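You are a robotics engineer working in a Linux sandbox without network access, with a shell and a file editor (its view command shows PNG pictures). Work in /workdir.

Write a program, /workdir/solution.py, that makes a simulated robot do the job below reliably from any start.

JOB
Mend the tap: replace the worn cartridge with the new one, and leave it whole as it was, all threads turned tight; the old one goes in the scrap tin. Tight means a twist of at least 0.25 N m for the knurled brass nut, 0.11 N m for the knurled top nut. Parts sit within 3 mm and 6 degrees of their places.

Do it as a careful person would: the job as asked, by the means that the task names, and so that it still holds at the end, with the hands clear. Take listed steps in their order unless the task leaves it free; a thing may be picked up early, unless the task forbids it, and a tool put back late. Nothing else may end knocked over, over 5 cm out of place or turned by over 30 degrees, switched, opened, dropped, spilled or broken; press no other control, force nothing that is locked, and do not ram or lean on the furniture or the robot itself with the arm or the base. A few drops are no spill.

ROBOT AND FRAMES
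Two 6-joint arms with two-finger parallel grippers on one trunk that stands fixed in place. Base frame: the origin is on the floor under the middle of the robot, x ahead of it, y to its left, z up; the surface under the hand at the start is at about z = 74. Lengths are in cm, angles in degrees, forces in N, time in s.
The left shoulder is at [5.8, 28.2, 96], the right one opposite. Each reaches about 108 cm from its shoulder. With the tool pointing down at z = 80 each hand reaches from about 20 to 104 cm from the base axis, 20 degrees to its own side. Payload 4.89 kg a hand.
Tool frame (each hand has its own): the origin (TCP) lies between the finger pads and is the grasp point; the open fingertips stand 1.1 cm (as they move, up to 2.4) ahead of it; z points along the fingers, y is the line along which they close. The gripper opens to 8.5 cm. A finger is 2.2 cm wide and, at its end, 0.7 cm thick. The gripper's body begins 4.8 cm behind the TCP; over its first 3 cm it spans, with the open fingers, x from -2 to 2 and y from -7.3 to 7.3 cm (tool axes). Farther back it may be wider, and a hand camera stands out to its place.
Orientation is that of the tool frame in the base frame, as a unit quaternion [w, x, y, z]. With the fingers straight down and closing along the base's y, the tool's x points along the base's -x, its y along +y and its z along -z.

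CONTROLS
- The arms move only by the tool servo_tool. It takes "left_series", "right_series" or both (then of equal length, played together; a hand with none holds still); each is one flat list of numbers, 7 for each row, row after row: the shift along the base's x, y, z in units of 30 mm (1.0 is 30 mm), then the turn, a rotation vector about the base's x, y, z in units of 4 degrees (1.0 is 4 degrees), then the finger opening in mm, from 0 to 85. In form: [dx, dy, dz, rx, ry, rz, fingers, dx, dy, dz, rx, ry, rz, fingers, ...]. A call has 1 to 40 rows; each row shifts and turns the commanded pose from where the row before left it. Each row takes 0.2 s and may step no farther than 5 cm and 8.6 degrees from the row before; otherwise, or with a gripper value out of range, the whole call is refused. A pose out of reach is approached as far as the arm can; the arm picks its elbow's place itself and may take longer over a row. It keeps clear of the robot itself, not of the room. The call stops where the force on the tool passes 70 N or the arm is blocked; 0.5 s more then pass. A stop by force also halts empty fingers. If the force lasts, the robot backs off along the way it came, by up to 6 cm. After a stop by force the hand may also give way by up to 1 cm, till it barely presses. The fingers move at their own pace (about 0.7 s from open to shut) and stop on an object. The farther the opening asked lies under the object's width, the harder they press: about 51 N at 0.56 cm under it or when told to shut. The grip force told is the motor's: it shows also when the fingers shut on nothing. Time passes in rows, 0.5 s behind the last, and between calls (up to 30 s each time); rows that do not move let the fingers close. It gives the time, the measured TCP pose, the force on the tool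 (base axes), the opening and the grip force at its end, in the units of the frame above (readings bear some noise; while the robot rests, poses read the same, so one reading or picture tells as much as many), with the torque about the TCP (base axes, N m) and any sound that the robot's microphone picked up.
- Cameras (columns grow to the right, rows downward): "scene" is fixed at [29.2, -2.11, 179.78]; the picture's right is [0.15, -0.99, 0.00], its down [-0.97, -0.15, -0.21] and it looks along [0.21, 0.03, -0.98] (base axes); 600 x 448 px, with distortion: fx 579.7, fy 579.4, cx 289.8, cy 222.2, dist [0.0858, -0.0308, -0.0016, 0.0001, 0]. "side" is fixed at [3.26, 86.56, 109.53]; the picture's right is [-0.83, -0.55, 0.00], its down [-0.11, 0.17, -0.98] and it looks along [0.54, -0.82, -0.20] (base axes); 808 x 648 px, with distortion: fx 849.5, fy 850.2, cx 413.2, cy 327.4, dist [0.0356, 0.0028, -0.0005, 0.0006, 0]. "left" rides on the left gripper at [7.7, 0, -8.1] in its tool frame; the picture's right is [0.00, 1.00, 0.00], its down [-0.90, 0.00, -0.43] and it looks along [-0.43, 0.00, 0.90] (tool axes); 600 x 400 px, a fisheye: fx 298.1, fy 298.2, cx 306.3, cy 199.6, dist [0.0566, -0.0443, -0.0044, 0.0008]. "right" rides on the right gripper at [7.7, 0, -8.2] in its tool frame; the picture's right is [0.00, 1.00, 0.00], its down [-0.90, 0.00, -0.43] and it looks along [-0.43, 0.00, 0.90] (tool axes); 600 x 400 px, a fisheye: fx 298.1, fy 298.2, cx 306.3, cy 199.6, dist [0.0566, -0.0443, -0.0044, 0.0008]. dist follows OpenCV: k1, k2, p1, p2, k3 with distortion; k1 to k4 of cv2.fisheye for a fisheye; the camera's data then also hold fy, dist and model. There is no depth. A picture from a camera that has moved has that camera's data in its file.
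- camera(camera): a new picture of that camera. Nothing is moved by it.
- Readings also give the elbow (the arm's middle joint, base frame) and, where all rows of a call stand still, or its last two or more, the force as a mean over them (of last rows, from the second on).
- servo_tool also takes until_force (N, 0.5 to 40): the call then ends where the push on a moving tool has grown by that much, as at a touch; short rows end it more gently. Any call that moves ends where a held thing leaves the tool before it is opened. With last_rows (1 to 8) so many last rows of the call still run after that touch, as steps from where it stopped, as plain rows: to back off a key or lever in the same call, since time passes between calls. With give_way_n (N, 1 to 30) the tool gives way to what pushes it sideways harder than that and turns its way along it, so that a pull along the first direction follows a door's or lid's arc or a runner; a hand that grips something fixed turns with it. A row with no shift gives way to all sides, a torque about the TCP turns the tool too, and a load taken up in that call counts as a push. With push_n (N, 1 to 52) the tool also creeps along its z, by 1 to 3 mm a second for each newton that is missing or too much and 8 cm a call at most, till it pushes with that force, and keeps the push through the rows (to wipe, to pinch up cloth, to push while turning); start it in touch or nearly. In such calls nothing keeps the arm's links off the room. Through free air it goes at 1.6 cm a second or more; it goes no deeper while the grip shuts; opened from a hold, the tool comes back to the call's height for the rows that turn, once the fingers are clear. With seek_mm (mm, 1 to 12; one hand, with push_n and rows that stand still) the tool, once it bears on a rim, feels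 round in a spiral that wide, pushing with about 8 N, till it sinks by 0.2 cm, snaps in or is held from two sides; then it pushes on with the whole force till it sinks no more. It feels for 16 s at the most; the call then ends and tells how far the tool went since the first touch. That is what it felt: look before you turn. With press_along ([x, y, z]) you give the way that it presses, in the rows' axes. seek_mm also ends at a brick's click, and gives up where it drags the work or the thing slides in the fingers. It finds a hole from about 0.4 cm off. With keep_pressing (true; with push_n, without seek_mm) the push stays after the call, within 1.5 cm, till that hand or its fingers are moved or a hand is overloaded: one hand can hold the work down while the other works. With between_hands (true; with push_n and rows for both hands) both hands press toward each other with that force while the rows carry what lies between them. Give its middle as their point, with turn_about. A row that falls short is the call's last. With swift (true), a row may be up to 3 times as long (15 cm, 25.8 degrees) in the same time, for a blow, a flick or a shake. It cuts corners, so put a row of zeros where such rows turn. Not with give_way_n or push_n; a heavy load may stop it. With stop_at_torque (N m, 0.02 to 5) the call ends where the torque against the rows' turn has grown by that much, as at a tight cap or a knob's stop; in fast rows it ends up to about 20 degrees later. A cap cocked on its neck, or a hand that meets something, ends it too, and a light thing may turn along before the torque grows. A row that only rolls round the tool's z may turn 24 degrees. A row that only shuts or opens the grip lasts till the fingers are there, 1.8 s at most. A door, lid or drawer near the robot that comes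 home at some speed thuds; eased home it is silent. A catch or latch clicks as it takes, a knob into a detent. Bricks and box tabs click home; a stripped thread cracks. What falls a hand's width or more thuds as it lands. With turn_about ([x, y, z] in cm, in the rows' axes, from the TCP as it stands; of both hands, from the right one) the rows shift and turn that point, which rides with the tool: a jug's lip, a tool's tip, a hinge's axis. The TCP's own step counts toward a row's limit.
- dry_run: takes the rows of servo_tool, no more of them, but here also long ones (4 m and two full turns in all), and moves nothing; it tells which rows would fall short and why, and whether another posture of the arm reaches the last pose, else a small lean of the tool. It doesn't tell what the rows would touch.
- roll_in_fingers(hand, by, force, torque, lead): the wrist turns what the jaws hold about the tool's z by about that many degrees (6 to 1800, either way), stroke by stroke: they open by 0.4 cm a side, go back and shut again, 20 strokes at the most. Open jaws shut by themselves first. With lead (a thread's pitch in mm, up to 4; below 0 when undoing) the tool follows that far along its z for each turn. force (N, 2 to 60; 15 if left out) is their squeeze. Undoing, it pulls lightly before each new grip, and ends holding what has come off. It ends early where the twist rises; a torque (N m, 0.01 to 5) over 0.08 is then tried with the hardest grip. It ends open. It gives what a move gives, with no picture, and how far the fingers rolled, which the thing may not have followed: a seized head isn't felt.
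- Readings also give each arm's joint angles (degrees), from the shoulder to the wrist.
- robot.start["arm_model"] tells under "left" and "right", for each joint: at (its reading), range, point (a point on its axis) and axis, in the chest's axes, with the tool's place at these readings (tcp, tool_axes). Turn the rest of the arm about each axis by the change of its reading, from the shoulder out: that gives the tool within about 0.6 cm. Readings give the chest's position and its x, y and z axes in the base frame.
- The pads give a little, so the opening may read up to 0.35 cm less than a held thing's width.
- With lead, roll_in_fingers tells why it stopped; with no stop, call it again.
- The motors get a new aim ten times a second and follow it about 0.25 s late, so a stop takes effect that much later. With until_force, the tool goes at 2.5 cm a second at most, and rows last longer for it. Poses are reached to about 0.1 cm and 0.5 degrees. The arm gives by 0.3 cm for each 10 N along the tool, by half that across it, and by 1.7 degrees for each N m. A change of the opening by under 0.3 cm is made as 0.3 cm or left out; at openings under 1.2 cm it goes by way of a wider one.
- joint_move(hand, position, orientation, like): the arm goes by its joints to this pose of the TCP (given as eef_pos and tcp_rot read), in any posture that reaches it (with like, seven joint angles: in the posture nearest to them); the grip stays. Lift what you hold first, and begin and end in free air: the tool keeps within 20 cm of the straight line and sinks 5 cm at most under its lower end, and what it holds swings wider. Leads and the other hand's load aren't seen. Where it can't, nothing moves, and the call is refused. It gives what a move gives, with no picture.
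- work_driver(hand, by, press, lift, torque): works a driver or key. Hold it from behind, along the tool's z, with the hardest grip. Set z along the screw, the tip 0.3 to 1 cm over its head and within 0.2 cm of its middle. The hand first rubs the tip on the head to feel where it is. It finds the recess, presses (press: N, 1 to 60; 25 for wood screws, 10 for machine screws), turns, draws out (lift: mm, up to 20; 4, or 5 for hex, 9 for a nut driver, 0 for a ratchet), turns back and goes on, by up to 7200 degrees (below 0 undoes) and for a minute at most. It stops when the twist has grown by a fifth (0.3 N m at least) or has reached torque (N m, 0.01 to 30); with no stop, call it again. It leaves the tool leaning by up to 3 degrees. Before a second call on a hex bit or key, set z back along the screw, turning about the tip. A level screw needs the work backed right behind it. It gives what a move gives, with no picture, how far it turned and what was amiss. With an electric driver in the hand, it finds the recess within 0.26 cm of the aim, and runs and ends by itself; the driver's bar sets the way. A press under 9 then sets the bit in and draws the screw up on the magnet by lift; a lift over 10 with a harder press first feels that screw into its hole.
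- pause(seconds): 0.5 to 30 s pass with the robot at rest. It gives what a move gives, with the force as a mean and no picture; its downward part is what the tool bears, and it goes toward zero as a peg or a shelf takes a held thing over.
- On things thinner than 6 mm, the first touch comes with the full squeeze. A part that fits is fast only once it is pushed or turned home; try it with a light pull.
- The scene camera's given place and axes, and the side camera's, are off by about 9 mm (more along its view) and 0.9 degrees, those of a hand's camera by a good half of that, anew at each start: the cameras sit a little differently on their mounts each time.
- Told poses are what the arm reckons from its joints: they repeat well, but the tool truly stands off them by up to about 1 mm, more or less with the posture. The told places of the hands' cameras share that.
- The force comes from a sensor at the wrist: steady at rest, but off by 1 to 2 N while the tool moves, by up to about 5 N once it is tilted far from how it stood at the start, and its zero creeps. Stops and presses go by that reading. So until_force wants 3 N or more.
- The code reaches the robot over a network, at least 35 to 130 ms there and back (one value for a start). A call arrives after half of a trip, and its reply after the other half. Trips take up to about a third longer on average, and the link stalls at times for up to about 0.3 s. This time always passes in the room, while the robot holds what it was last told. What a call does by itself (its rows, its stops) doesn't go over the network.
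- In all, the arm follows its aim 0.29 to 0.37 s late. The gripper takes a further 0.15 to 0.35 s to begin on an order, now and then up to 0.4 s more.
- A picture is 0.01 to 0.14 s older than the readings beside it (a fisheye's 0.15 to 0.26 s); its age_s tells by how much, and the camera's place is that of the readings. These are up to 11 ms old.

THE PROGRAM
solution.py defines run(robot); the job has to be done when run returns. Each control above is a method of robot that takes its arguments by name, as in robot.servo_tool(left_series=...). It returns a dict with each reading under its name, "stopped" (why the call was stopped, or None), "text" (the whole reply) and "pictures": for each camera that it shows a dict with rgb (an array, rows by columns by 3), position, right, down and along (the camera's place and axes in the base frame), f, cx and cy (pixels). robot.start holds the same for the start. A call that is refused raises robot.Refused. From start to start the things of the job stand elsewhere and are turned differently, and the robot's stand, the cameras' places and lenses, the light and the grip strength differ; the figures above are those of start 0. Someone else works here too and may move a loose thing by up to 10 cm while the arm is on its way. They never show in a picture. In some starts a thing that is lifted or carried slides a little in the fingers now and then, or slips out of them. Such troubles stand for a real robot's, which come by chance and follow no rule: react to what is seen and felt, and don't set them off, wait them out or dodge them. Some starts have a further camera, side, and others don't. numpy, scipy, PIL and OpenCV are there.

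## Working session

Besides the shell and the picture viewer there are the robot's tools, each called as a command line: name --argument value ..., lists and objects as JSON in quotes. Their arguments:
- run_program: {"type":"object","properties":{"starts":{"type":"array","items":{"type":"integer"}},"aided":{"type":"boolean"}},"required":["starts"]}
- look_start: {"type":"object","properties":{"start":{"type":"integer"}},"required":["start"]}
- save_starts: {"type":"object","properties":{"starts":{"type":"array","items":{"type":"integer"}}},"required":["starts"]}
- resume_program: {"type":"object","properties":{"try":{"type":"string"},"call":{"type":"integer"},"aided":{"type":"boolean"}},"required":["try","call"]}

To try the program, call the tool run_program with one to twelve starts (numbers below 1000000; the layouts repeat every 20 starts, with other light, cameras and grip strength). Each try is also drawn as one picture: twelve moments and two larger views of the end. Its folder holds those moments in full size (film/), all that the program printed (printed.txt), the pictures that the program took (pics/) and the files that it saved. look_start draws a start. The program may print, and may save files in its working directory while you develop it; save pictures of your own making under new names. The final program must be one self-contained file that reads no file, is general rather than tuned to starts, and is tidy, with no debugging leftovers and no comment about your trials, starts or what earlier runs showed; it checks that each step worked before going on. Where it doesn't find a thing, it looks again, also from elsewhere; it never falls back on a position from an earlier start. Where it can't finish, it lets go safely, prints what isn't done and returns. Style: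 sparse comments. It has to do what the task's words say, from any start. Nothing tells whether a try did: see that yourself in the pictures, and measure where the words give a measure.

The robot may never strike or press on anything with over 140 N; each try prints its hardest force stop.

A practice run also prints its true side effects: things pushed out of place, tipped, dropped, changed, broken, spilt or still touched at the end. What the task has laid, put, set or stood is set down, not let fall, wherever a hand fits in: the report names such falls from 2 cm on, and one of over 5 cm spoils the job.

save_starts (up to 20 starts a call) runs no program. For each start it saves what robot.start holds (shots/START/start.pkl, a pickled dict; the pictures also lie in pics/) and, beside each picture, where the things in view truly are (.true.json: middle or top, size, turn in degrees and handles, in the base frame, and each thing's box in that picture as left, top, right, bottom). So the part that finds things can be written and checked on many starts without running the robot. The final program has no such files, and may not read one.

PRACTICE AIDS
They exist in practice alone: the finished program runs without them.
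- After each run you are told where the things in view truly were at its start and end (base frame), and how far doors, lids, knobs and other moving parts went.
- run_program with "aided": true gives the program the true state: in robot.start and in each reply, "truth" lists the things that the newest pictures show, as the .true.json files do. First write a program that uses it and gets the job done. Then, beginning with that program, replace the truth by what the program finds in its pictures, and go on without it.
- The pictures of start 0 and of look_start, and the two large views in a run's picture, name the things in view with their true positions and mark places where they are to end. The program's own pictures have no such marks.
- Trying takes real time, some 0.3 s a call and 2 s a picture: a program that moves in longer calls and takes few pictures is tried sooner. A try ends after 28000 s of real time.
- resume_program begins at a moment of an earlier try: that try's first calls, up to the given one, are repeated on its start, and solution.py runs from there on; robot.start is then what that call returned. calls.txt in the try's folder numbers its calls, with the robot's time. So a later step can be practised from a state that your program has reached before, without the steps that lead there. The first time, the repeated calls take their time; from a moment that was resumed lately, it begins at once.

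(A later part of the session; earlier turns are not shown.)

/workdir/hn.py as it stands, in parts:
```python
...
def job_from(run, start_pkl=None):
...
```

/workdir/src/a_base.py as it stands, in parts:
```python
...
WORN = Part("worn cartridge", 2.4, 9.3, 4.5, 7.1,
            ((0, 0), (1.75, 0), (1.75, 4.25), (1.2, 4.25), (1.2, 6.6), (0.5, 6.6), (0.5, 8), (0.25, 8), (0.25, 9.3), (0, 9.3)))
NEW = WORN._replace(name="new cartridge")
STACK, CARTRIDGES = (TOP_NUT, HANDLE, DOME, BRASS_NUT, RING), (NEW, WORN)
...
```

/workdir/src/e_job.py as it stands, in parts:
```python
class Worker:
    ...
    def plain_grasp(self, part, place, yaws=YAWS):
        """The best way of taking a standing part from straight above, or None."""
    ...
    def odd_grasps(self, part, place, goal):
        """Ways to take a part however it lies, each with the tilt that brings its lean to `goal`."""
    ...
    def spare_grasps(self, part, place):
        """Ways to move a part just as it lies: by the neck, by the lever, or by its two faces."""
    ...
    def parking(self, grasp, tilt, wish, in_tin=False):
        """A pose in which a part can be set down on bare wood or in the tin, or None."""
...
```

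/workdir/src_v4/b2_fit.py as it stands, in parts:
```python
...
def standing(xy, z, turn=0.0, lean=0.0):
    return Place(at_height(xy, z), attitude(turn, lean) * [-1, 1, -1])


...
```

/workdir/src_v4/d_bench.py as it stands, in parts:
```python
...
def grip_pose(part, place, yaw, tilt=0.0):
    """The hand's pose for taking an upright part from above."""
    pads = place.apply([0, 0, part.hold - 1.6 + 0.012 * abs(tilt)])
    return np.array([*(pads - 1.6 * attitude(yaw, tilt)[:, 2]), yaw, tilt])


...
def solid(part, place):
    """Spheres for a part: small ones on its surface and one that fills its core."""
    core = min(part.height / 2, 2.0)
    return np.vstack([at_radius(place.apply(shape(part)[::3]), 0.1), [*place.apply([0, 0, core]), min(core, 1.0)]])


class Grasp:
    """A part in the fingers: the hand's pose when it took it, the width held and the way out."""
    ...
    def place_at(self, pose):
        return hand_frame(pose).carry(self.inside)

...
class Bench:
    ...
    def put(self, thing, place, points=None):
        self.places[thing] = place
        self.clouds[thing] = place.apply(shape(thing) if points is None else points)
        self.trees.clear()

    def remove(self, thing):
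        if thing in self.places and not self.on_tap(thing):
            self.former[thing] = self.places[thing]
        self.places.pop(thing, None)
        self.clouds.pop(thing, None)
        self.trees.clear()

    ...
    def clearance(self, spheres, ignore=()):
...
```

```bash
cd /workdir; cat t_16.py; cat hn.py; cat cm.py; cat mk.sh fin.sh; cat src/d_bench.py
```

```text
from hn import *
job,_=job_from('019_16'); b=job.bench
for part in STACK:
    g=Grasp(part,b.places[part],grip_pose(part,b.places[part],15)); b.remove(part); b.put(part,g.place_at(job.parking(g,0,15)))
b.remove(WORN)
for dx in (-0.15,0.1):
  for dy in (-0.25,-0.1,0,0.1,0.25,0.5):
    p=standing((69.8+dx,5.5+dy),74); b.put(NEW,p)
    pg=job.plain_grasp(NEW,p); og=job.odd_grasps(NEW,p,0) or job.spare_grasps(NEW,p)
    print(dx,dy,'plain',pg and pg.pose[3],'odd',len(og),[(g.pose[3:].tolist(),np.round(g.way[-1],1).tolist()) for g,f in og[:3]], round(b.clearance(solid(NEW,p),(NEW,)),2))
# offline harness
import pk, tl, numpy as np, cv2, pickle, glob, time
src=''.join(open(f'/workdir/src/{n}.py').read() for n in ('a_base','b_see','b2_fit','c_arm','d_bench','e_job'))
G={'__name__':'sol'}; exec(compile(src,'sol','exec'),G); G['note']=lambda *a: print('  note',*a) if G.get('VERB') else None
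globals().update({k:v for k,v in G.items() if not k.startswith('__')})
np.set_printoptions(precision=2, suppress=True, linewidth=200)
class R: pass
def job_from(run, start_pkl=None):
    n=int(run.split('_')[1])%20
    r=R(); r.start=pickle.load(open(glob.glob(f'/workdir/shots/{n}/start.pkl')[0],'rb'))
    job=Job(r); fs=pk.path(run+'/overview'); last=pk.load(fs[5]); mount=last['mount']
    if last['side']=='left': job.arms.reverse()
    job.arm=job.arms[0]; job.arm.mount=mount
    shots=[Shot(pk.load(f),mount) for f in fs[:5]]
    t=[t for t in pk.load(fs[0])['truth']+pk.load(fs[1])['truth'] if t['name']=='chrome dome'][0]; tap=np.array([*t['centre'][:2],74.0])
    job.view_poses=[job.within_reach([*(tap+o),yaw,5]) for *o,yaw in VIEWS]
    job.first_views=shots; job.set_up(tap,shots)
    return job,[Shot(pk.load(f),mount) for f in fs]
def draw(job,sc=4,extra=()):
    b=job.bench; im=np.where(b.bare[...,None],np.uint8([200,170,120]),np.uint8([40,40,40])); im[b.covered(b.clouds)]=(60,90,220)
    for pts,col in extra:
        if len(pts): im[b.cells(pts)]=col
    return cv2.resize(im[::-1,::-1].copy(),None,fx=sc,fy=sc,interpolation=cv2.INTER_NEAREST)
import sys, glob, cv2, pk
a,b=sys.argv[1].split('_'); cols,sc=int(sys.argv[2]),float(sys.argv[3])
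F=[f for f in sorted(glob.glob(f'runs/{a}_start{b}/pics/*.png')) if '/000_' not in f]
T=[l.split()[1] for l in open(f'runs/{a}_start{b}/calls.txt') if 'camera' in l]
ims=[pk.label(cv2.resize(cv2.imread(F[i])[...,::-1],None,fx=sc,fy=sc,interpolation=cv2.INTER_AREA),'%d %s'%(i,T[i])) for i in map(int,sys.argv[4:])]
pk.mont(ims,cols); print(len(F),len(T))
#!/bin/sh
cd /workdir; cat src/a_base.py src/b_see.py src/b2_fit.py src/c_arm.py src/d_bench.py src/e_job.py src/z_dev.py > solution.py; python3 -m pyflakes solution.py 2>/dev/null; python3 -c "import solution"
#!/bin/sh
cd /workdir; cat src/a_base.py src/b_see.py src/b2_fit.py src/c_arm.py src/d_bench.py src/e_job.py | grep -v '# DEV$' > solution.py
python3 lint.py; python3 -c "import solution"; wc -l solution.py; grep -n 'note(\|snap(\|DEV' solution.py


def prism(distance, size, low, high, lid=True):
    """Points on the side and top of an upright prism, given by the signed distance to its outline."""
    points = grid((0, 0), size, 0.35).reshape(-1, 2)
    depth = distance(points)
    rim = points[(depth <= 0.05) & (depth > -0.3)]
    layers = [at_height(rim, z) for z in np.linspace(low, high, int((high - low) / 0.6) + 2)]
    return np.concatenate(layers + [at_height(points[depth <= -0.3][::2], high)] * lid)


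def cylinder(radius, low, high):
    return prism(lambda p: norm(p) - radius, radius + 0.4, low, high)


def block(centre, half, low, high):
    return prism(lambda p: box_distance(p, half), max(half) + 0.4, low, high) + [*centre, 0]


def spout():
    run, angle = np.meshgrid(np.arange(2.4, 11.2, 0.35), np.radians(range(0, 360, 20)))
    height = np.interp(run, [2.5, 6.6, 11], [4.0, 5.6, 6.0]) + 1.25 * np.sin(angle)
    tube = np.stack([-run, 1.2 * np.cos(angle), height], -1).reshape(-1, 3)
    return np.vstack([tube, cylinder(1.0, 3.6, 5) - [9.6, 0, 0]])


def shifted(pose, shift):
    return pose + [*shift, 0, 0]


def raised(pose, by):
    return shifted(pose, (0, 0, by))


def backed(pose, by):
    return shifted(pose, -by * attitude(*pose[3:])[:, 2])


def grip_pose(part, place, yaw, tilt=0.0):
    """The hand's pose for taking an upright part from above."""
    pads = place.apply([0, 0, part.hold - 1.6 + 0.012 * abs(tilt)])
    return np.array([*(pads - 1.6 * attitude(yaw, tilt)[:, 2]), yaw, tilt])


def finger_drop(tilt):
    """How far a finger reaches below the middle of its tip."""
    return 1.1 * abs(np.sin(np.radians(tilt)))


def pinch_pose(part, place, yaw, tilt, final_tilt):
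    """The hand's pose that covers most of a part's wall, with the fingers off the table at both tilts."""
    axes = attitude(yaw, tilt)
    wall = place.apply(at_height(np.zeros((12, 2)), np.linspace(0.05, {DOME: 2.0}.get(part, min(part.height, 3.3)), 12)))
    centre = wall.mean(0)
    wall, body = (wall - centre) @ axes, (place.apply(shape(part)) - centre) @ axes
    tips = np.insert(grid((0, 0), 2.0, 0.1).reshape(-1, 2), 1, 0, axis=1)

    def sunk(angle):
        up = attitude(0, angle)[2]
        return np.maximum((body @ up).min() + 0.18 - tips @ up + finger_drop(angle), 0)

    cover = np.mean((np.abs(wall[:, 0] - tips[:, :1]) < 0.95) & (wall[:, 2] < tips[:, 2:] - 0.15), 1)
    best = tips[np.argmax(cover - 20 * sunk(tilt) - 1.5 * sunk(final_tilt) - 0.1 * norm(tips - [0, 0, 1]))]
    return np.array([*(centre + axes @ (best - [0, 0, fingertips(thickness(part))])), yaw, tilt])


def ways_out(pose):
    """Ways to take a hand out from a pose: up, backward, or low along the table."""
    level = [[(0, 0, 0.6), (*out, 0.6), (*out, 3)] for out in 6 * heading(pose[3] + np.array([0, 180]))]
    return [[(0, 0, HOVER)], [-HOVER * attitude(*pose[3:])[:, 2]], *level]


def fingertip_poses(points, opening):
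    """Poses of the hand with the lowest edge of its fingertips at one of the points, the most upright first."""
    for tilt, point, yaw in product((0, -20, 20, -40, 40, -60, 60), points, sorted(YAWS, key=abs)):
        yield backed(np.array([*point[:2], point[2] + finger_drop(tilt), yaw, tilt]), fingertips(opening))


def push_points(part, place, way):
    """Points behind a part from which to push it some way, the most central first, each with its gap to the part."""
    points, centre = place.apply(shape(part)), place.apply(middle(part))
    ahead, aside = local((points - centre)[:, :2], bearing(way)).T
    floor, long = points[:, 2].min(), part is HANDLE or (part in CARTRIDGES and place.lean > 45)
    for offset, gap in product((0, -1.5, 1.5, -3, 3, -4.5, 4.5) if long else [0], (0.4, 1.2, 2.1)):
        band = np.abs(aside - offset) < 0.5
        if band.any():
            xy = centre[:2] + (ahead[band].min() - 1.1 - gap) * heading(bearing(way)) + offset * heading(bearing(way) + 90)
            yield at_height(xy, floor + np.clip(0.4 * (points[band, 2].max() - floor) - 0.2, 0.3, 1.1)), gap


def drag_points(part, place):
    """Points on top of a part by which to draw it, the most central first; with each set, the fingers' opening."""
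    points, centre = place.apply(shape(part)), place.apply(middle(part))
    tops = [point for point in points if point[2] > points[norm((points - point)[:, :2]) < 1.2, 2].max() - 0.1]
    tops = np.array(sorted(tops, key=lambda point: norm((point - centre)[:2])))
    lying = 45 < place.lean < 135
    if part in (DOME, BRASS_NUT, RING) and not lying:
        yield at_height([centre], tops[0, 2]), 2.0 * (part is RING or place.lean < 90)
        tops = tops[norm((tops - centre)[:, :2]) > 1.5]
    if lying or not (part in CARTRIDGES or part is DOME and place.lean > 90):
        yield tops[::len(tops) // 12 + 1], 0.0


def thickness(part):
    return max(part.width, 2 * girth(part, 0.5))


def solid(part, place):
    """Spheres for a part: small ones on its surface and one that fills its core."""
    core = min(part.height / 2, 2.0)
    return np.vstack([at_radius(place.apply(shape(part)[::3]), 0.1), [*place.apply([0, 0, core]), min(core, 1.0)]])


class Grasp:
    """A part in the fingers: the hand's pose when it took it, the width held and the way out."""

    def __init__(self, part, place, pose, width=None):
        self.part, self.pose, self.width = part, pose, width or part.width
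        self.inside = hand_frame(pose).inverse().carry(place)
        self.opening = self.width + 1.8
        self.load = solid(part, self.inside)
        self.way = [(0, 0, HOVER)]

    def place_at(self, pose):
        return hand_frame(pose).carry(self.inside)

    def pose_over(self, spot, yaw, tilt):
        """The hand's pose in which the part, or else a finger, comes down on a spot."""
        place = self.place_at(np.array([0, 0, 0, yaw, tilt]))
        finger = -fingertips(self.width) * np.cos(np.radians(tilt)) - finger_drop(tilt)
        lowest = min(place.apply(shape(self.part))[:, 2].min(), finger)
        return np.array([*(spot[:2] - place.apply(middle(self.part))[:2]), spot[2] - lowest, yaw, tilt])


class Bench:
    """What stands where: point clouds to keep clear of, and the bare wood."""

    def __init__(self, tap):
        self.tap = np.array(tap, float)
        self.clouds, self.places, self.former, self.trees = {}, {}, {}, {}
        self.points = grid(self.tap + [0, 4, 0], 42, 0.5)
        self.bare = np.zeros(self.points.shape[:2], bool)
        foot = standing(tap, tap[2])
        self.put("tap", foot, np.vstack([cylinder(2.7, 0, 7.85), cylinder(2.1, 7.85, 8.8), spout()]))
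        self.put("plate", foot, np.vstack([block((0, 0), (4.5, 4.5), 0.7, 0.9), block((0, 0), (1.1, 6.8), 0.4, 0.5)]))
        for part in (*STACK, WORN):
            self.put(part, self.seat(part))

    @property
    def table(self):
        return self.tap[2]

    def seat(self, part):
        return standing(self.tap, self.table + part.seat, 180)

    def on_tap(self, thing):
        place = self.places.get(thing)
        return place is not None and norm((place.at - self.tap)[:2]) < 3 and (thing == "tap" or place.at[2] > self.table + 4)

    def in_tin(self, points):
        return "tin" in self.places and np.all(tin_distance(self.places["tin"].inverse().apply(points)[..., :2]) < 0.3)

    def put(self, thing, place, points=None):
        self.places[thing] = place
        self.clouds[thing] = place.apply(shape(thing) if points is None else points)
        self.trees.clear()

    def remove(self, thing):
        if thing in self.places and not self.on_tap(thing):
            self.former[thing] = self.places[thing]
        self.places.pop(thing, None)
        self.clouds.pop(thing, None)
        self.trees.clear()

    def put_leaflet(self, centre, angle):
        rise, across = np.meshgrid(np.linspace(0, 1, 44), np.linspace(-21, 21, 50))
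        panels = [np.stack([foot + (0.45 - foot) * rise, across, 28.7 * rise], -1).reshape(-1, 3) for foot in (-7.5, 7.25)]
        self.put("leaflet", standing(centre, self.table, angle), np.concatenate(panels))

    def put_wall(self, centre, angle):
        run, rise = np.meshgrid(np.arange(0, 60, 1.0), np.arange(0, 55, 1.0))
        faces = [np.stack([0 * run - 12, run - 22, rise], -1), np.stack([run / 2 - 12, 0 * run - 22, rise], -1)]
        self.put("wall", standing(centre, self.table, angle), np.concatenate(faces).reshape(-1, 3))

    def put_tin(self, centre, angle):
        self.put("tin", standing(centre, self.table, angle), prism(tin_distance, 6, 0.4, 2.8, lid=False))

    def clearance(self, spheres, ignore=()):
        if spheres is None:
            return -9.0
        if ignore not in self.trees:
            clouds = [cloud for thing, cloud in self.clouds.items() if thing not in ignore]
            self.trees[ignore] = cKDTree(np.concatenate(clouds + [np.zeros((1, 3))]))
        distance = self.trees[ignore].query(spheres[:, :3], distance_upper_bound=9)[0]
        over_table = (spheres[:, 2] - spheres[:, 3] + 1.0 - self.table)[spheres[:, 3] > 1]
        return float(min(np.min(distance - spheres[:, 3]), np.min(over_table, initial=3.0)))

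    def admits(self, part, place):
        """Whether a part can lie in a place, rather than inside something else."""
        centre = place.apply(middle(part))
        others = [self.places[other].apply(middle(other)) for other in PARTS if other in self.places and other is not part]
        return self.clearance(at_radius([centre], 0.45), (part, "tap")) > 0 and all(norm(centre - at) > 1.5 for at in others)

    def cells(self, points):
        cells = np.round((np.asarray(points)[..., :2] - self.points[0, 0]) / 0.5).astype(int)
        return tuple(np.clip(cells, 0, len(self.points) - 1).T)

    def covered(self, things):
        covered = np.zeros_like(self.bare)
        for thing in things:
            footprint = np.zeros_like(covered)
            footprint[self.cells(self.clouds[thing])] = True
            covered |= ndimage.binary_fill_holes(footprint | ndimage.binary_closing(footprint, np.ones((3, 3))))
        return covered

    def room(self):
        """For each place, the distance to the nearest thing or edge."""
        return 0.5 * ndimage.distance_transform_edt(self.bare & ~self.covered(self.clouds))

    def reserve(self, part, space):
        """Keep some space round a part free until the bench is next looked over."""
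        self.bare &= 0.5 * ndimage.distance_transform_edt(~self.covered([part])) > space

    def neighbours(self, part, within):
        """The loose parts on the bare bench that come close to this one, the nearest first."""
        tree = cKDTree(self.clouds[part][:, :2])
        gaps = {other: tree.query(cloud[:, :2])[0].min() for other, cloud in self.clouds.items()
                if other in PARTS and other is not part and not self.on_tap(other) and not self.in_tin(cloud)}
        return sorted((other for other in gaps if gaps[other] < within), key=gaps.get)

    def remoteness(self, part, shoulder):
        """For each place, how long and tight the way is to where a hand has room to take a part."""
        on_table = self.points[..., 0] > self.edge()
        tall = 0.5 * ndimage.distance_transform_edt(~self.covered({"tap", "leaflet", "wall"} & set(self.clouds)))
        low = 0.5 * ndimage.distance_transform_edt(on_table & ~self.covered(set(self.clouds) - {part}))
        tight = 1.5 * np.maximum(12 - tall, 0) + 10 * np.maximum(2 - low, 0) + np.maximum(6 - low, 0)
        tight += np.maximum(norm(self.points - shoulder[:2]) - 84, 0)
        total = np.where(self.bare & (tight < tight[self.bare].min() + 2), 0, 1e4)
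        for _ in range(100):
            total = np.minimum(total, ndimage.minimum_filter(total, footprint=[[0, 1, 0], [1, 1, 1], [0, 1, 0]]) + tight + 1)
        return total

    def escapes(self, part, shoulder):
        """Free ways along the table that bring a part nearer to the open, each with what it gains."""
        centre, body = self.places[part].apply(middle(part)), solid(part, self.places[part])
        remoteness, least = self.remoteness(part, shoulder), min(0.2, self.clearance(body, (part,)) - 0.15)
        ways = at_height(np.concatenate([length * heading(YAWS[1:]) for length in (2.5, 5, 8)]), 0.0)
        gains = remoteness[self.cells(centre)] - remoteness[self.cells(centre + ways)] + 10
        return [(gain, way) for gain, way in zip(gains, ways)
                if gain > 0 and centre[0] + way[0] > min(self.edge() + 3.5, centre[0])
                and all(self.clearance(body + [*(share * way), 0], (part,)) >= least for share in np.linspace(0, 1, 9))]

    def edge(self):
        return self.points[np.argmax(self.bare.mean(1) > 0.25), 0, 0]

    def free_spots(self, radius, space):
        """Free places for a part; those near the tap, with space round them and away from the edge come first."""
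        room, edge = self.room(), self.edge()
        cost = norm(self.points - self.tap[:2]) + 2.0 * np.maximum(edge + 10 - self.points[..., 0], 0)
        cost += 2.5 * np.maximum(radius + space - room, 0)
        good = ((room > radius + 1.6) & (self.points[..., 0] > edge + radius + 2.5))[::3, ::3]
        return at_height(self.points[::3, ::3][good][np.argsort(cost[::3, ::3][good])], self.table)

    def nooks(self):
        """Places where a small part is hidden from above or from the front."""
        offsets = (("tap", (-8, 0, 0)), ("tap", (7, 0, 0)), ("tin", (0, 0, 0)), ("leaflet", (0, -19, 0)))
        return [self.places[thing].apply(offset) for thing, offset in offsets if thing in self.places]

    def tin_spots(self):
        return self.places["tin"].apply(at_height(sorted(grid((0, 0), 2.7, 0.9).reshape(-1, 2), key=norm), TIN_FLOOR))
```

```bash
cd /workdir; ./mk.sh; cat > t_sw.py <<'EOF'
from hn import *
import sys
job,_=job_from(sys.argv[1]); b=job.bench
for part in STACK:
    g=Grasp(part,b.places[part],grip_pose(part,b.places[part],15)); b.remove(part); b.put(part,g.place_at(job.parking(g,0,15)))
b.remove(WORN); b.remove(NEW)
print(b.tap)
for dx in np.arange(9,-15.1,-1.0):
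  row=''
  for dy in np.arange(10,-10.1,-1.0):
    p=standing(b.tap[:2]+(dx,dy),74)
    body=solid(NEW,p)
    if b.clearance(body,(NEW,))<0.0 or (abs(dx)<6 and abs(dy)<6): row+='#'; continue
    b.put(NEW,p)
    if job.plain_grasp(NEW,p): row+='.'
    elif job.odd_grasps(NEW,p,0): row+='o'
    elif job.spare_grasps(NEW,p): row+='e'
    else: row+='X'
    b.remove(NEW)
  print('%4.0f'%dx,row,flush=True)
EOF
timeout 550 python3 t_sw.py 019_16
```

```text
[78.  3. 74.]
   9 oooooooooooooooo.....
   8 oooooooooooooo.......
   7 XXo#oooooooo.......##
   6 ###oooooo###......###
   5 ###oo###########...##
   4 #oooo###########...##
   3 XXooo###########.....
   2 XXo#o############....
   1 oo###############....
   0 oo##############.#...
  -1 oo#################..
  -2 ooo#o############....
  -3 ooooo###########.....
  -4 ooooo###########.....
  -5 ooooo##############..
  -6 oooo....XX#XX..####..
  -7 oooo...eXX#X#########
  -8 #o.....o#X#XX####X###
  -9 ##.#...o#X#X#########
 -10 ####...oXXXXX########
 -11 .####..oooXoo########
 -12 ######.o.oeo..######.
 -13 .##.#...ooooo..####..
 -14 ####.................
 -15 #.#..................
```

run_program --starts '[316,336,356]' --aided true

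```text
start 316: the program ran to its end; ended at 943 s after 577 calls; force stops 0; side effects: none; picture: runs/036_start316/film.png
truly, at the start (base frame, cm): new cartridge middle [69.8, 5.5, 78.6], turned 42.0 degrees; chrome handle middle [74.7, 3.0, 86.0], turned -90.0 degrees; chrome dome middle [78.0, 3.0, 83.3], turned -90.0 degrees; knurled top nut middle [78.0, 3.0, 87.7], turned -90.0 degrees; scrap tin top [72.0, -14.5, 74.4], turned -90.0 degrees; leaflet middle [81.8, 33.4, 88.3], turned -104.0 degrees; wall lamp plug middle [94.7, 36.2, 112.2], turned -90.0 degrees; scrap tin middle [72.0, -14.5, 75.4], turned -90.0 degrees; teal mailer left front ear middle [67.1, -35.5, 74.1], turned to -0.0 degrees (shut 90.0, open 0.0); teal mailer left inner wall middle [75.6, -28.2, 74.1], turned to 0.0 degrees (shut 90.0, open 0.0); teal mailer left wall top middle [75.6, -31.4, 74.1], turned to 0.0 degrees (shut 90.0, open 0.0); wall lamp cord middle [94.5, 29.6, 134.3]; teal mailer left outer wall middle [75.6, -34.7, 74.1], turned to -0.0 degrees (shut 90.0, open 0.0)
truly, at the end (base frame, cm): new cartridge middle [77.9, 3.1, 83.1], turned -90.0 degrees; chrome handle middle [74.8, 3.1, 86.0], turned -91.0 degrees; chrome dome middle [78.0, 3.0, 83.3], turned -90.0 degrees; knurled top nut middle [78.0, 3.0, 87.7], turned 114.0 degrees; worn cartridge middle [71.9, -14.5, 79.0], turned -73.0 degrees; scrap tin top [72.0, -14.5, 74.4], turned -90.0 degrees; scrap tin middle [72.0, -14.5, 75.4], turned -90.0 degrees; teal mailer left inner wall middle [75.6, -28.2, 74.1], turned to 0.0 degrees (shut 90.0, open 0.0); teal mailer left wall top middle [75.6, -31.4, 74.1], turned to 0.0 degrees (shut 90.0, open 0.0); teal mailer left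 outer wall middle [75.6, -34.7, 74.1], turned to -0.0 degrees (shut 90.0, open 0.0); teal mailer left front ear middle [67.1, -35.5, 74.1], turned to -0.0 degrees (shut 90.0, open 0.0); teal mailer left back ear middle [84.1, -35.5, 74.1], turned to 0.0 degrees (shut 90.0, open 0.0)
truly, parts that move: teal mailer left front ear turns from 90 (shut) to 0 (open) degrees: -0 at the start, -0 to -0 on the way, -0 at the end; teal mailer left inner wall turns from 90 (shut) to 0 (open) degrees: 0 at the start, 0 to 0 on the way, 0 at the end; teal mailer left wall top turns from 90 (shut) to 0 (open) degrees: 0 at the start, 0 to 0 on the way, 0 at the end; teal mailer left outer wall turns from 90 (shut) to 0 (open) degrees: -0 at the start, -0 to -0 on the way, -0 at the end; teal mailer left back ear turns from 90 (shut) to 0 (open) degrees: 0 at the start, 0 to 0 on the way, 0 at the end; teal mailer left lid wing turns from 90 (shut) to 0 (open) degrees: 0 at the start, 0 to 0 on the way, 0 at the end; teal mailer back wall turns from 90 (shut) to 0 (open) degrees: -0 at the start, -0 to -0 on the way, -0 at the end; teal mailer lid turns from 90 (shut) to 0 (open) degrees: -0 at the start, -0 to -0 on the way, -0 at the end
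The tap is mended.

start 336: the program ran to its end; ended at 987 s after 581 calls; force stops 0; side effects: none; picture: runs/036_start336/film.png
truly, at the start (base frame, cm): new cartridge middle [69.8, 5.5, 78.6], turned 42.0 degrees; chrome handle middle [74.8, 3.0, 86.0], turned -90.0 degrees; chrome dome middle [78.0, 3.0, 83.3], turned -90.0 degrees; knurled top nut middle [78.0, 3.0, 87.7], turned -90.0 degrees; scrap tin top [72.0, -14.5, 74.4], turned -90.0 degrees; leaflet middle [81.8, 33.4, 88.3], turned -104.0 degrees; wall lamp plug middle [94.8, 36.2, 112.2], turned -90.0 degrees; scrap tin middle [72.0, -14.5, 75.4], turned -90.0 degrees; teal mailer left front ear middle [67.1, -35.5, 74.1], turned to -0.0 degrees (shut 90.0, open 0.0); teal mailer left inner wall middle [75.6, -28.2, 74.1], turned to 0.0 degrees (shut 90.0, open 0.0); teal mailer left wall top middle [75.6, -31.4, 74.1], turned to 0.0 degrees (shut 90.0, open 0.0); teal mailer left outer wall middle [75.6, -34.7, 74.1], turned to -0.0 degrees (shut 90.0, open 0.0); wall lamp cord middle [94.5, 29.5, 134.3]; teal mailer front wall middle [67.0, -47.0, 74.1], turned to 0.0 degrees (shut 90.0, open 0.0); teal mailer left back ear middle [84.1, -35.5, 74.1], turned to 0.0 degrees (shut 90.0, open 0.0); teal mailer middle [75.6, -47.0, 74.1], turned -90.0 degrees
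truly, at the end (base frame, cm): new cartridge middle [77.8, 3.0, 83.1], turned -90.0 degrees; chrome handle middle [74.8, 3.0, 86.0], turned -91.0 degrees; chrome dome middle [78.0, 3.0, 83.3], turned -91.0 degrees; knurled top nut middle [78.0, 3.0, 87.7], turned 113.0 degrees; worn cartridge middle [71.8, -14.6, 79.0], turned -74.0 degrees; scrap tin top [72.0, -14.5, 74.4], turned -90.0 degrees; scrap tin middle [72.0, -14.5, 75.4], turned -90.0 degrees; teal mailer left inner wall middle [75.6, -28.2, 74.1], turned to 0.0 degrees (shut 90.0, open 0.0); teal mailer left wall top middle [75.6, -31.4, 74.1], turned to 0.0 degrees (shut 90.0, open 0.0); teal mailer left front ear middle [67.1, -35.5, 74.1], turned to -0.0 degrees (shut 90.0, open 0.0); teal mailer left outer wall middle [75.6, -34.7, 74.1], turned to -0.0 degrees (shut 90.0, open 0.0); teal mailer left back ear middle [84.1, -35.5, 74.1], turned to 0.0 degrees (shut 90.0, open 0.0)
truly, parts that move: teal mailer left front ear turns from 90 (shut) to 0 (open) degrees: -0 at the start, -0 to -0 on the way, -0 at the end; teal mailer left inner wall turns from 90 (shut) to 0 (open) degrees: 0 at the start, 0 to 0 on the way, 0 at the end; teal mailer left wall top turns from 90 (shut) to 0 (open) degrees: 0 at the start, 0 to 0 on the way, 0 at the end; teal mailer left outer wall turns from 90 (shut) to 0 (open) degrees: -0 at the start, -0 to -0 on the way, -0 at the end; teal mailer front wall turns from 90 (shut) to 0 (open) degrees: 0 at the start, 0 to 0 on the way, 0 at the end; teal mailer left back ear turns from 90 (shut) to 0 (open) degrees: 0 at the start, 0 to 0 on the way, 0 at the end; teal mailer left lid wing turns from 90 (shut) to 0 (open) degrees: 0 at the start, 0 to 0 on the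 way, 0 at the end; teal mailer back wall turns from 90 (shut) to 0 (open) degrees: -0 at the start, -0 to -0 on the way, -0 at the end
The tap is mended.

start 356: the program ran to its end; ended at 970 s after 573 calls; force stops 0; side effects: none; picture: runs/036_start356/film.png
truly, at the start (base frame, cm): new cartridge middle [69.8, 5.5, 78.6], turned 42.0 degrees; chrome handle middle [74.8, 3.0, 86.0], turned -90.0 degrees; chrome dome middle [78.0, 3.0, 83.3], turned -90.0 degrees; knurled top nut middle [78.0, 3.0, 87.7], turned -90.0 degrees; scrap tin top [72.0, -14.5, 74.4], turned -90.0 degrees; leaflet middle [81.8, 33.4, 88.3], turned -104.0 degrees; teal mailer left front ear middle [67.1, -35.5, 74.1], turned to -0.0 degrees (shut 90.0, open 0.0); wall lamp plug middle [94.8, 36.2, 112.2], turned -90.0 degrees
truly, at the end (base frame, cm): new cartridge middle [77.8, 3.0, 83.1], turned -91.0 degrees; chrome handle middle [74.8, 3.0, 86.0], turned -91.0 degrees; chrome dome middle [78.0, 3.0, 83.3], turned -90.0 degrees; knurled top nut middle [78.0, 3.0, 87.7], turned -3.0 degrees; worn cartridge middle [71.8, -14.6, 79.0], turned -74.0 degrees; scrap tin top [72.0, -14.5, 74.4], turned -90.0 degrees; scrap tin middle [72.0, -14.5, 75.4], turned -90.0 degrees; teal mailer left inner wall middle [75.6, -28.2, 74.1], turned to 0.0 degrees (shut 90.0, open 0.0); teal mailer left wall top middle [75.6, -31.4, 74.1], turned to 0.0 degrees (shut 90.0, open 0.0); teal mailer left outer wall middle [75.6, -34.7, 74.1], turned to -0.0 degrees (shut 90.0, open 0.0); teal mailer left front ear middle [67.1, -35.5, 74.1], turned to -0.0 degrees (shut 90.0, open 0.0); teal mailer left back ear middle [84.1, -35.5, 74.1], turned to 0.0 degrees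 (shut 90.0, open 0.0)
truly, parts that move: teal mailer left front ear turns from 90 (shut) to 0 (open) degrees: -0 at the start, -0 to -0 on the way, -0 at the end; teal mailer left inner wall turns from 90 (shut) to 0 (open) degrees: 0 at the start, 0 to 0 on the way, 0 at the end; teal mailer left wall top turns from 90 (shut) to 0 (open) degrees: 0 at the start, 0 to 0 on the way, 0 at the end; teal mailer left outer wall turns from 90 (shut) to 0 (open) degrees: -0 at the start, -0 to -0 on the way, -0 at the end; teal mailer left back ear turns from 90 (shut) to 0 (open) degrees: 0 at the start, 0 to 0 on the way, 0 at the end; teal mailer left lid wing turns from 90 (shut) to 0 (open) degrees: 0 at the start, 0 to 0 on the way, 0 at the end; teal mailer back wall turns from 90 (shut) to 0 (open) degrees: -0 at the start, -0 to -0 on the way, -0 at the end; teal mailer lid turns from 90 (shut) to 0 (open) degrees: -0 at the start, -0 to -0 on the way, -0 at the end
The tap is mended.
```

```bash
cd /workdir; for s in 316 336 356; do echo == $s; python3 lg.py 036_$s 'fit the new' 0 16 200; done; cat lg.py
```

```text
== 316
== 036_316
[425.2] STEP fit the new
[429.4] pic 057_overview [63.17 18.5 111.99 0.22 6.54]
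[431.8] pic 058_overview [63.67 0.99 112.01 -0.11 5.04]
[434.2] pic 059_overview [69.71 -13. 110.06 -0.11 5.04]
[434.2] find_leaflet [81.98 33.24] -14.50 0.66
[434.2] find_wall [107.48 16.49] 0.00 0.51
[434.2] find_tin [71.98 -14.51] 0.00 0.95
[434.2] still new 0.35
[434.2] still worn 0.41
[434.2] still top nut 0.47
[434.2] still handle 0.50
[434.2] still dome 0.63
[434.2] still brass nut 0.65
[434.2] still pressure ring 0.54
[438.7] pic 060_close_looks_new [69.65 5.61 84.49 -90. -0.]
[442.1] pic 061_close_looks_new [64.61 8.49 82.39 -29.99 39.97]
[448.3] pic 062_close_looks_new [67.52 9.41 87.72 119.91 -20.02]
== 336
== 036_336
[439.5] STEP fit the new
[443.8] pic 057_overview [62.63 18.27 111.96 0.02 6.88]
[446.3] pic 058_overview [63.14 0.85 112.04 0.13 5.27]
[448.8] pic 059_overview [69.18 -13.12 110.03 0.13 5.27]
[448.8] find_leaflet [81.91 33.52] -14.25 0.66
[448.8] find_wall [106.91 16.52] 0.00 0.51
[448.8] find_tin [71.91 -14.48] 0.00 0.94
[448.8] still new 0.36
[448.8] still worn 0.42
[448.8] still top nut 0.46
[448.8] still handle 0.53
[448.8] still dome 0.60
[448.8] still brass nut 0.58
[448.8] still pressure ring 0.49
[453.4] pic 060_close_looks_new [69.58 5.72 84.48 -89.68 0.16]
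[456.5] pic 061_close_looks_new [72.24 4.21 83.9 -30.07 -19.67]
[462.5] pic 062_close_looks_new [67.45 9.58 87.73 119.89 -19.88]
== 356
== 036_356
[422.6] STEP fit the new
[426.9] pic 056_overview [63.56 18.24 112.01 0.11 6.42]
[429.6] pic 057_overview [64.05 0.71 112.04 0.12 5.04]
[432.1] pic 058_overview [70.07 -13.28 110.07 0.12 4.93]
[432.1] find_leaflet [81.98 33.47] -14.75 0.68
[432.1] find_wall [107.48 16.47] 0.00 0.50
[432.1] find_tin [71.98 -14.28] 0.00 0.91
[432.1] still new 0.34
[432.1] still worn 0.37
[432.1] still top nut 0.41
[432.1] still handle 0.46
[432.1] still dome 0.56
[432.1] still brass nut 0.53
[432.1] still pressure ring 0.43
[436.7] pic 059_close_looks_new [69.67 5.61 84.48 -89.84 0.32]
[440.3] pic 060_close_looks_new [64.71 8.49 82.37 -29.78 40.34]
[446.6] pic 061_close_looks_new [67.55 9.36 87.77 120.44 -19.87]
#!/usr/bin/env python3
# lg.py run_start pattern before after
import sys,re
def short(l):
    l=re.sub(r'\s+',' ',l.strip()); l=l.replace('[ ','[').replace(' ]',']').replace('.0,',',').replace('; the commanded pose is now the measured one','').replace('red pressure ','').replace(' cartridge','').replace('np.float64','').replace('array','')
    return l[:int(sys.argv[5]) if len(sys.argv)>5 else 200]
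a,b=sys.argv[1].split('_'); L=[l for l in open(f'/workdir/runs/{a}_start{b}/log.txt')]
B,A=int(sys.argv[3]),int(sys.argv[4]); keep=set()
for i,l in enumerate(L):
    if re.search(sys.argv[2],l): keep|=set(range(max(0,i-B),min(len(L),i+A+1)))
print('==',sys.argv[1])
for i in sorted(keep): print(short(L[i]))
```

```bash
cd /workdir; cat runs/035_start413/printed.txt; cat runs/035_start418/printed.txt; grep -n . runs/035_start413/calls.txt | cut -c1-170 | sed -n 1,12p
```

```text
trying again: the fingers met something on the way to a part
The tap is mended.
trying again: it slipped out of the fingers
trying again: the scrap tin is not to be seen
The tap is mended.
1:1 1.6 s servo_tool
2:2 3.0 s servo_tool
3:3 5.2 s servo_tool
4:4 7.9 s servo_tool
5:5 8.0 s camera
6:6 8.1 s camera
7:7 8.3 s camera
8:8 11.6 s servo_tool
9:9 14.5 s servo_tool
10:10 14.6 s camera
11:11 17.1 s servo_tool
12:12 17.3 s camera
```

```bash
cd /workdir; for s in 316 336 356; do python3 lg.py 036_$s 'inspect|rearrange|SETBACK|set down new|turn new|fitted' 0 0 170; done
```

```text
== 036_316
[451.5] inspect new [69.67 5.61 74.] (([69.64, 5.52, 74.09]), ([0.01, 0.02, 1.]), (0.49826373896758763)) 0.45
[451.5] rearrange new None [69.66 6.17 81.1 -90. 0.] [([-0. , 2. , 0.4]), ([-0. , 2.5, 6.5])] [83. -12.21 81.1 -150. 0.]
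[482.1] set down new [83. -12.21 81.1 -150. 0.] 0.78
[497.2] inspect new [82.48 -12.51 74.] (([82.54, -12.55, 74.09]), ([-0.01, -0.01, 1.]), (0.8628469806353478)) 0.44
[509.5] turn new [82.51 -12.61 74.] -60.00 0.62 (([82.5 , -12.61]), (-104.5842502009084))
[552.9] fitted new -0.04
[555.8] turn new [78.05 3.02 78.5] 180.00 0.52 (([78. , 2.97]), (178.5164091837866))
[590.2] fitted pressure ring 0.00
[711.1] fitted brass nut 0.07
[761.9] fitted dome -0.01
[798.6] fitted handle 0.00
[933.0] fitted top nut 0.02
== 036_336
[465.9] inspect new [69.59 5.64 74.] (([69.57, 5.6 , 74.03]), ([0. , 0.01, 1.]), (0.5886142249269576)) 0.49
[465.9] rearrange new None [69.58 6.24 81.1 -90. 0.] [([-0. , 2. , 0.4]), ([-0. , 2.5, 6.5])] [66.89 11.82 81.1 -30. 0.]
[495.1] set down new [66.89 11.82 81.1 -30. 0.] -0.03
[511.2] inspect new [67.41 11.52 74.] (([67.46, 11.53, 74.08]), ([-0.01, 0. , 1.]), (1.213900819284298)) 0.45
[517.6] turn new [67.41 11.53 74.] 60.00 0.65 (([67.42, 11.53]), (12.706061242411437))
[567.9] fitted new -0.00
[575.3] turn new [78.01 3.11 78.5] 180.00 0.59 (([77.95, 3.06]), (178.53645989058197))
[612.0] fitted pressure ring 0.00
[755.3] fitted brass nut 0.06
[802.7] fitted dome -0.00
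[838.7] fitted handle 0.00
[976.5] fitted top nut 0.01
== 036_356
[450.0] inspect new [69.67 5.63 74.] (([69.66, 5.54, 74.08]), ([0. , 0.01, 1.]), (1.5817223151974138)) 0.45
[450.0] rearrange new None [69.66 6.19 81.1 -90. 0.] [([-0. , 2. , 0.4]), ([-0. , 2.5, 6.5])] [68.47 11.17 81.1 30. 0.]
[480.6] set down new [68.47 11.17 81.1 30. 0.] -0.01
[501.8] inspect new [68.98 11.47 74.] (([69. , 11.49, 74.08]), ([-0.01, -0. , 1.]), (-0.08758886146569342)) 0.51
[512.1] turn new [68.97 11.42 74.] 120.00 0.60 (([68.96, 11.43]), (72.3279287123595))
[558.4] fitted new 0.03
[565.2] turn new [78.14 2.98 78.5] 180.00 0.58 (([78.04, 2.99]), (179.34574558599172))
[600.7] fitted pressure ring 0.00
[731.5] fitted brass nut 0.03
[781.5] fitted dome -0.02
[821.9] fitted handle 0.00
[959.8] fitted top nut -0.03
```

```bash
cd /workdir; ls runs/035_start413 runs/035_start418; grep -v 'servo_tool$\|camera$' runs/035_start413/calls.txt | head; grep camera runs/035_start413/calls.txt | awk '{printf "%d:%s(%s) ", NR-1,$2,$1}'; echo; echo; grep camera runs/035_start418/calls.txt | awk '{printf "%d:%s(%s) ", NR-1,$2,$1}'
```

```text
runs/035_start413:
calls.txt
film
film.png
pics
printed.txt
solution.py

runs/035_start418:
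calls.txt
film
film.png
pics
printed.txt
solution.py
0:8.0(5) 1:8.1(6) 2:8.3(7) 3:14.6(10) 4:17.3(12) 5:19.9(14) 6:23.3(16) 7:26.7(18) 8:31.7(20) 9:34.7(22) 10:36.7(24) 11:38.4(26) 12:40.6(28) 13:44.0(30) 14:45.7(32) 15:47.9(34) 16:60.5(39) 17:63.1(41) 18:65.8(43) 19:172.2(100) 20:174.7(102) 21:177.3(104) 22:207.8(117) 23:210.4(119) 24:212.9(121) 25:243.7(135) 26:246.3(137) 27:248.9(139) 28:358.2(193) 29:360.8(195) 30:363.3(197) 31:394.2(211) 32:396.8(213) 33:399.4(215) 34:429.7(228) 35:432.2(230) 36:434.8(232) 37:439.4(234) 38:442.0(236) 39:444.6(238) 40:450.4(240) 41:456.1(242) 42:470.8(250) 43:503.6(271) 44:507.5(273) 45:510.1(275) 46:512.6(277) 47:517.6(279) 48:530.9(286) 49:542.9(292) 50:545.5(294) 51:548.1(296) 52:553.9(298) 53:571.0(307) 54:690.3(371) 55:692.8(373) 56:695.4(375) 57:699.9(377) 58:715.0(385) 59:755.3(407) 60:757.9(409) 61:760.5(411) 62:765.6(413) 63:779.9(420) 64:782.5(422) 65:785.0(424) 66:800.8(426) 67:803.8(428) 68:808.6(430) 69:810.4(432) 70:820.7(434) 71:823.7(436) 72:828.5(438) 73:830.3(440) 74:865.7(453) 75:870.1(455) 76:873.2(457) 77:876.6(459) 78:887.6(461) 79:907.1(471) 80:916.3(477) 81:919.5(479) 82:922.1(481) 83:924.7(483) 84:930.4(485) 85:945.0(492) 86:1057.9(554) 87:1060.5(556) 88:1063.0(558) 

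0:7.3(5) 1:7.4(6) 2:7.5(7) 3:14.5(10) 4:16.9(12) 5:19.4(14) 6:22.6(16) 7:25.9(18) 8:30.6(20) 9:33.6(22) 10:35.5(24) 11:37.2(26) 12:39.3(28) 13:42.5(30) 14:44.2(32) 15:46.2(34) 16:58.6(39) 17:61.0(41) 18:63.5(43) 19:159.3(96) 20:161.8(98) 21:164.2(100) 22:193.2(113) 23:195.7(115) 24:198.3(117) 25:227.0(130) 26:229.5(132) 27:231.9(134) 28:347.6(196) 29:350.1(198) 30:352.6(200) 31:381.3(213) 32:383.8(215) 33:386.2(217) 34:414.9(230) 35:417.4(232) 36:419.9(234) 37:424.2(236) 38:426.7(238) 39:429.2(240) 40:433.7(242) 41:435.9(244) 42:449.1(251) 43:480.2(269) 44:484.6(271) 45:488.4(273) 46:490.8(275) 47:493.3(277) 48:498.1(279) 49:513.3(287) 50:525.0(293) 51:527.5(295) 52:530.0(297) 53:535.7(299) 54:551.0(307) 55:657.4(366) 56:659.9(368) 57:662.4(370) 58:667.6(372) 59:683.1(381) 60:721.0(403) 61:723.5(405) 62:726.0(407) 63:730.7(409) 64:746.4(417) 65:756.2(423) 66:759.4(425) 67:761.9(427) 68:764.3(429) 69:770.2(431) 70:787.1(440) 71:789.6(442) 72:792.3(444) 73:799.5(446) 74:802.6(448) 75:806.3(450) 76:808.4(452) 77:818.1(454) 78:821.9(456) 79:825.6(458) 80:829.5(460) 81:839.3(462) 82:843.0(464) 83:846.7(466) 84:848.8(468) 85:857.8(470) 86:860.7(472) 87:864.4(474) 88:867.1(476) 89:899.4(488) 90:903.0(490) 91:906.7(492) 92:910.0(494) 93:915.9(496) 94:929.3(503) 95:1040.6(566) 96:1043.1(568) 97:1045.5(570) 98:1049.7(572) 99:1052.2(574) 100:1054.7(576) 
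```

View /workdir/runs/035_start413/film.png

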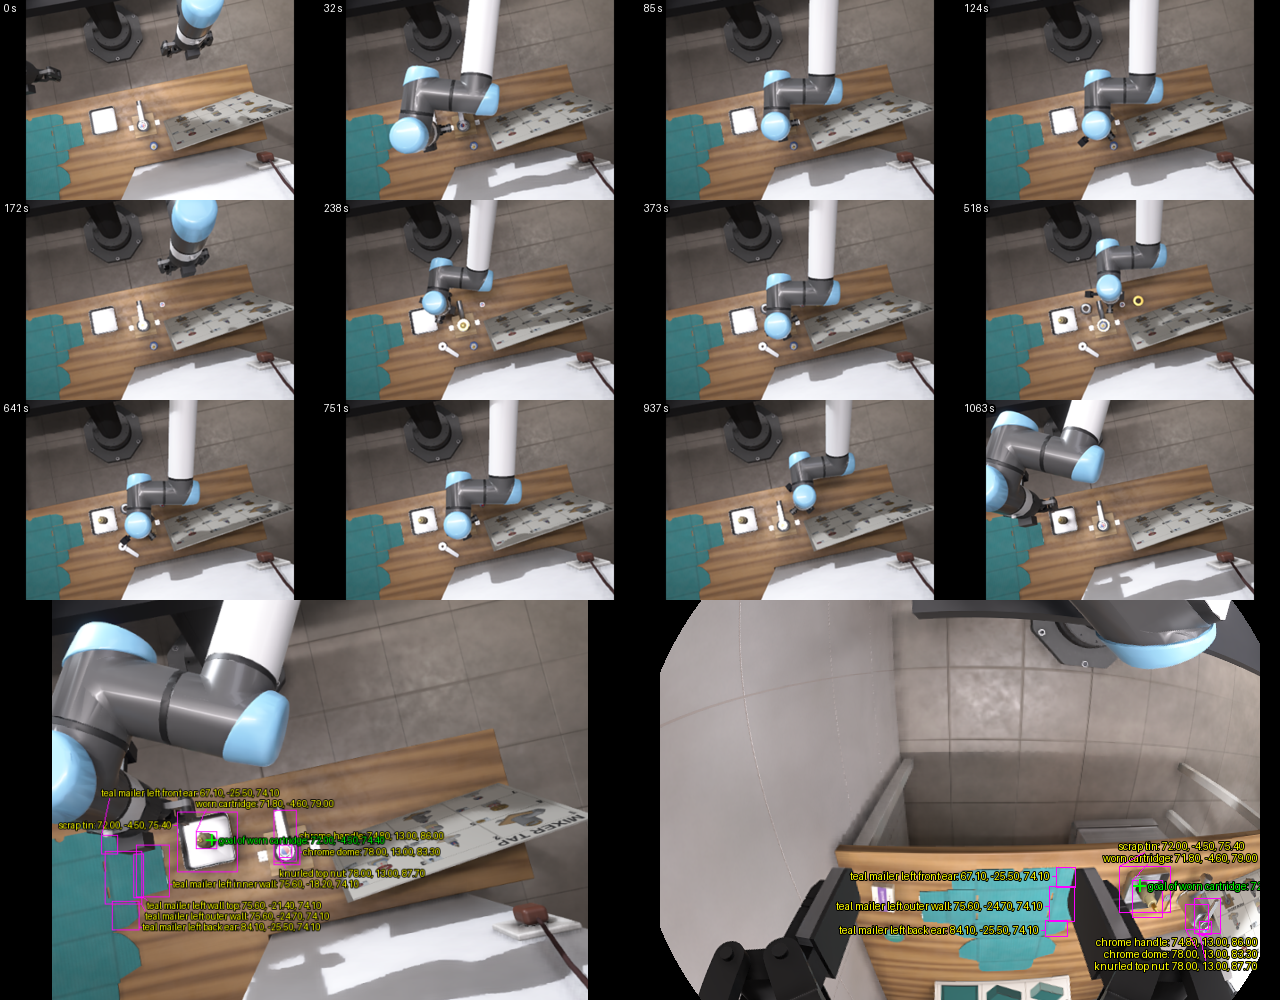

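```bash
cd /workdir; python3 cm.py 035_413 3 0.75 61 62 65 66 68 70 74 77 78; cp v/m.png v/m413.png; python3 cm.py 035_418 3 0.75 95 96 97 98 99 100; cp v/m.png v/m418.png
```

```text
89 89
101 101
```

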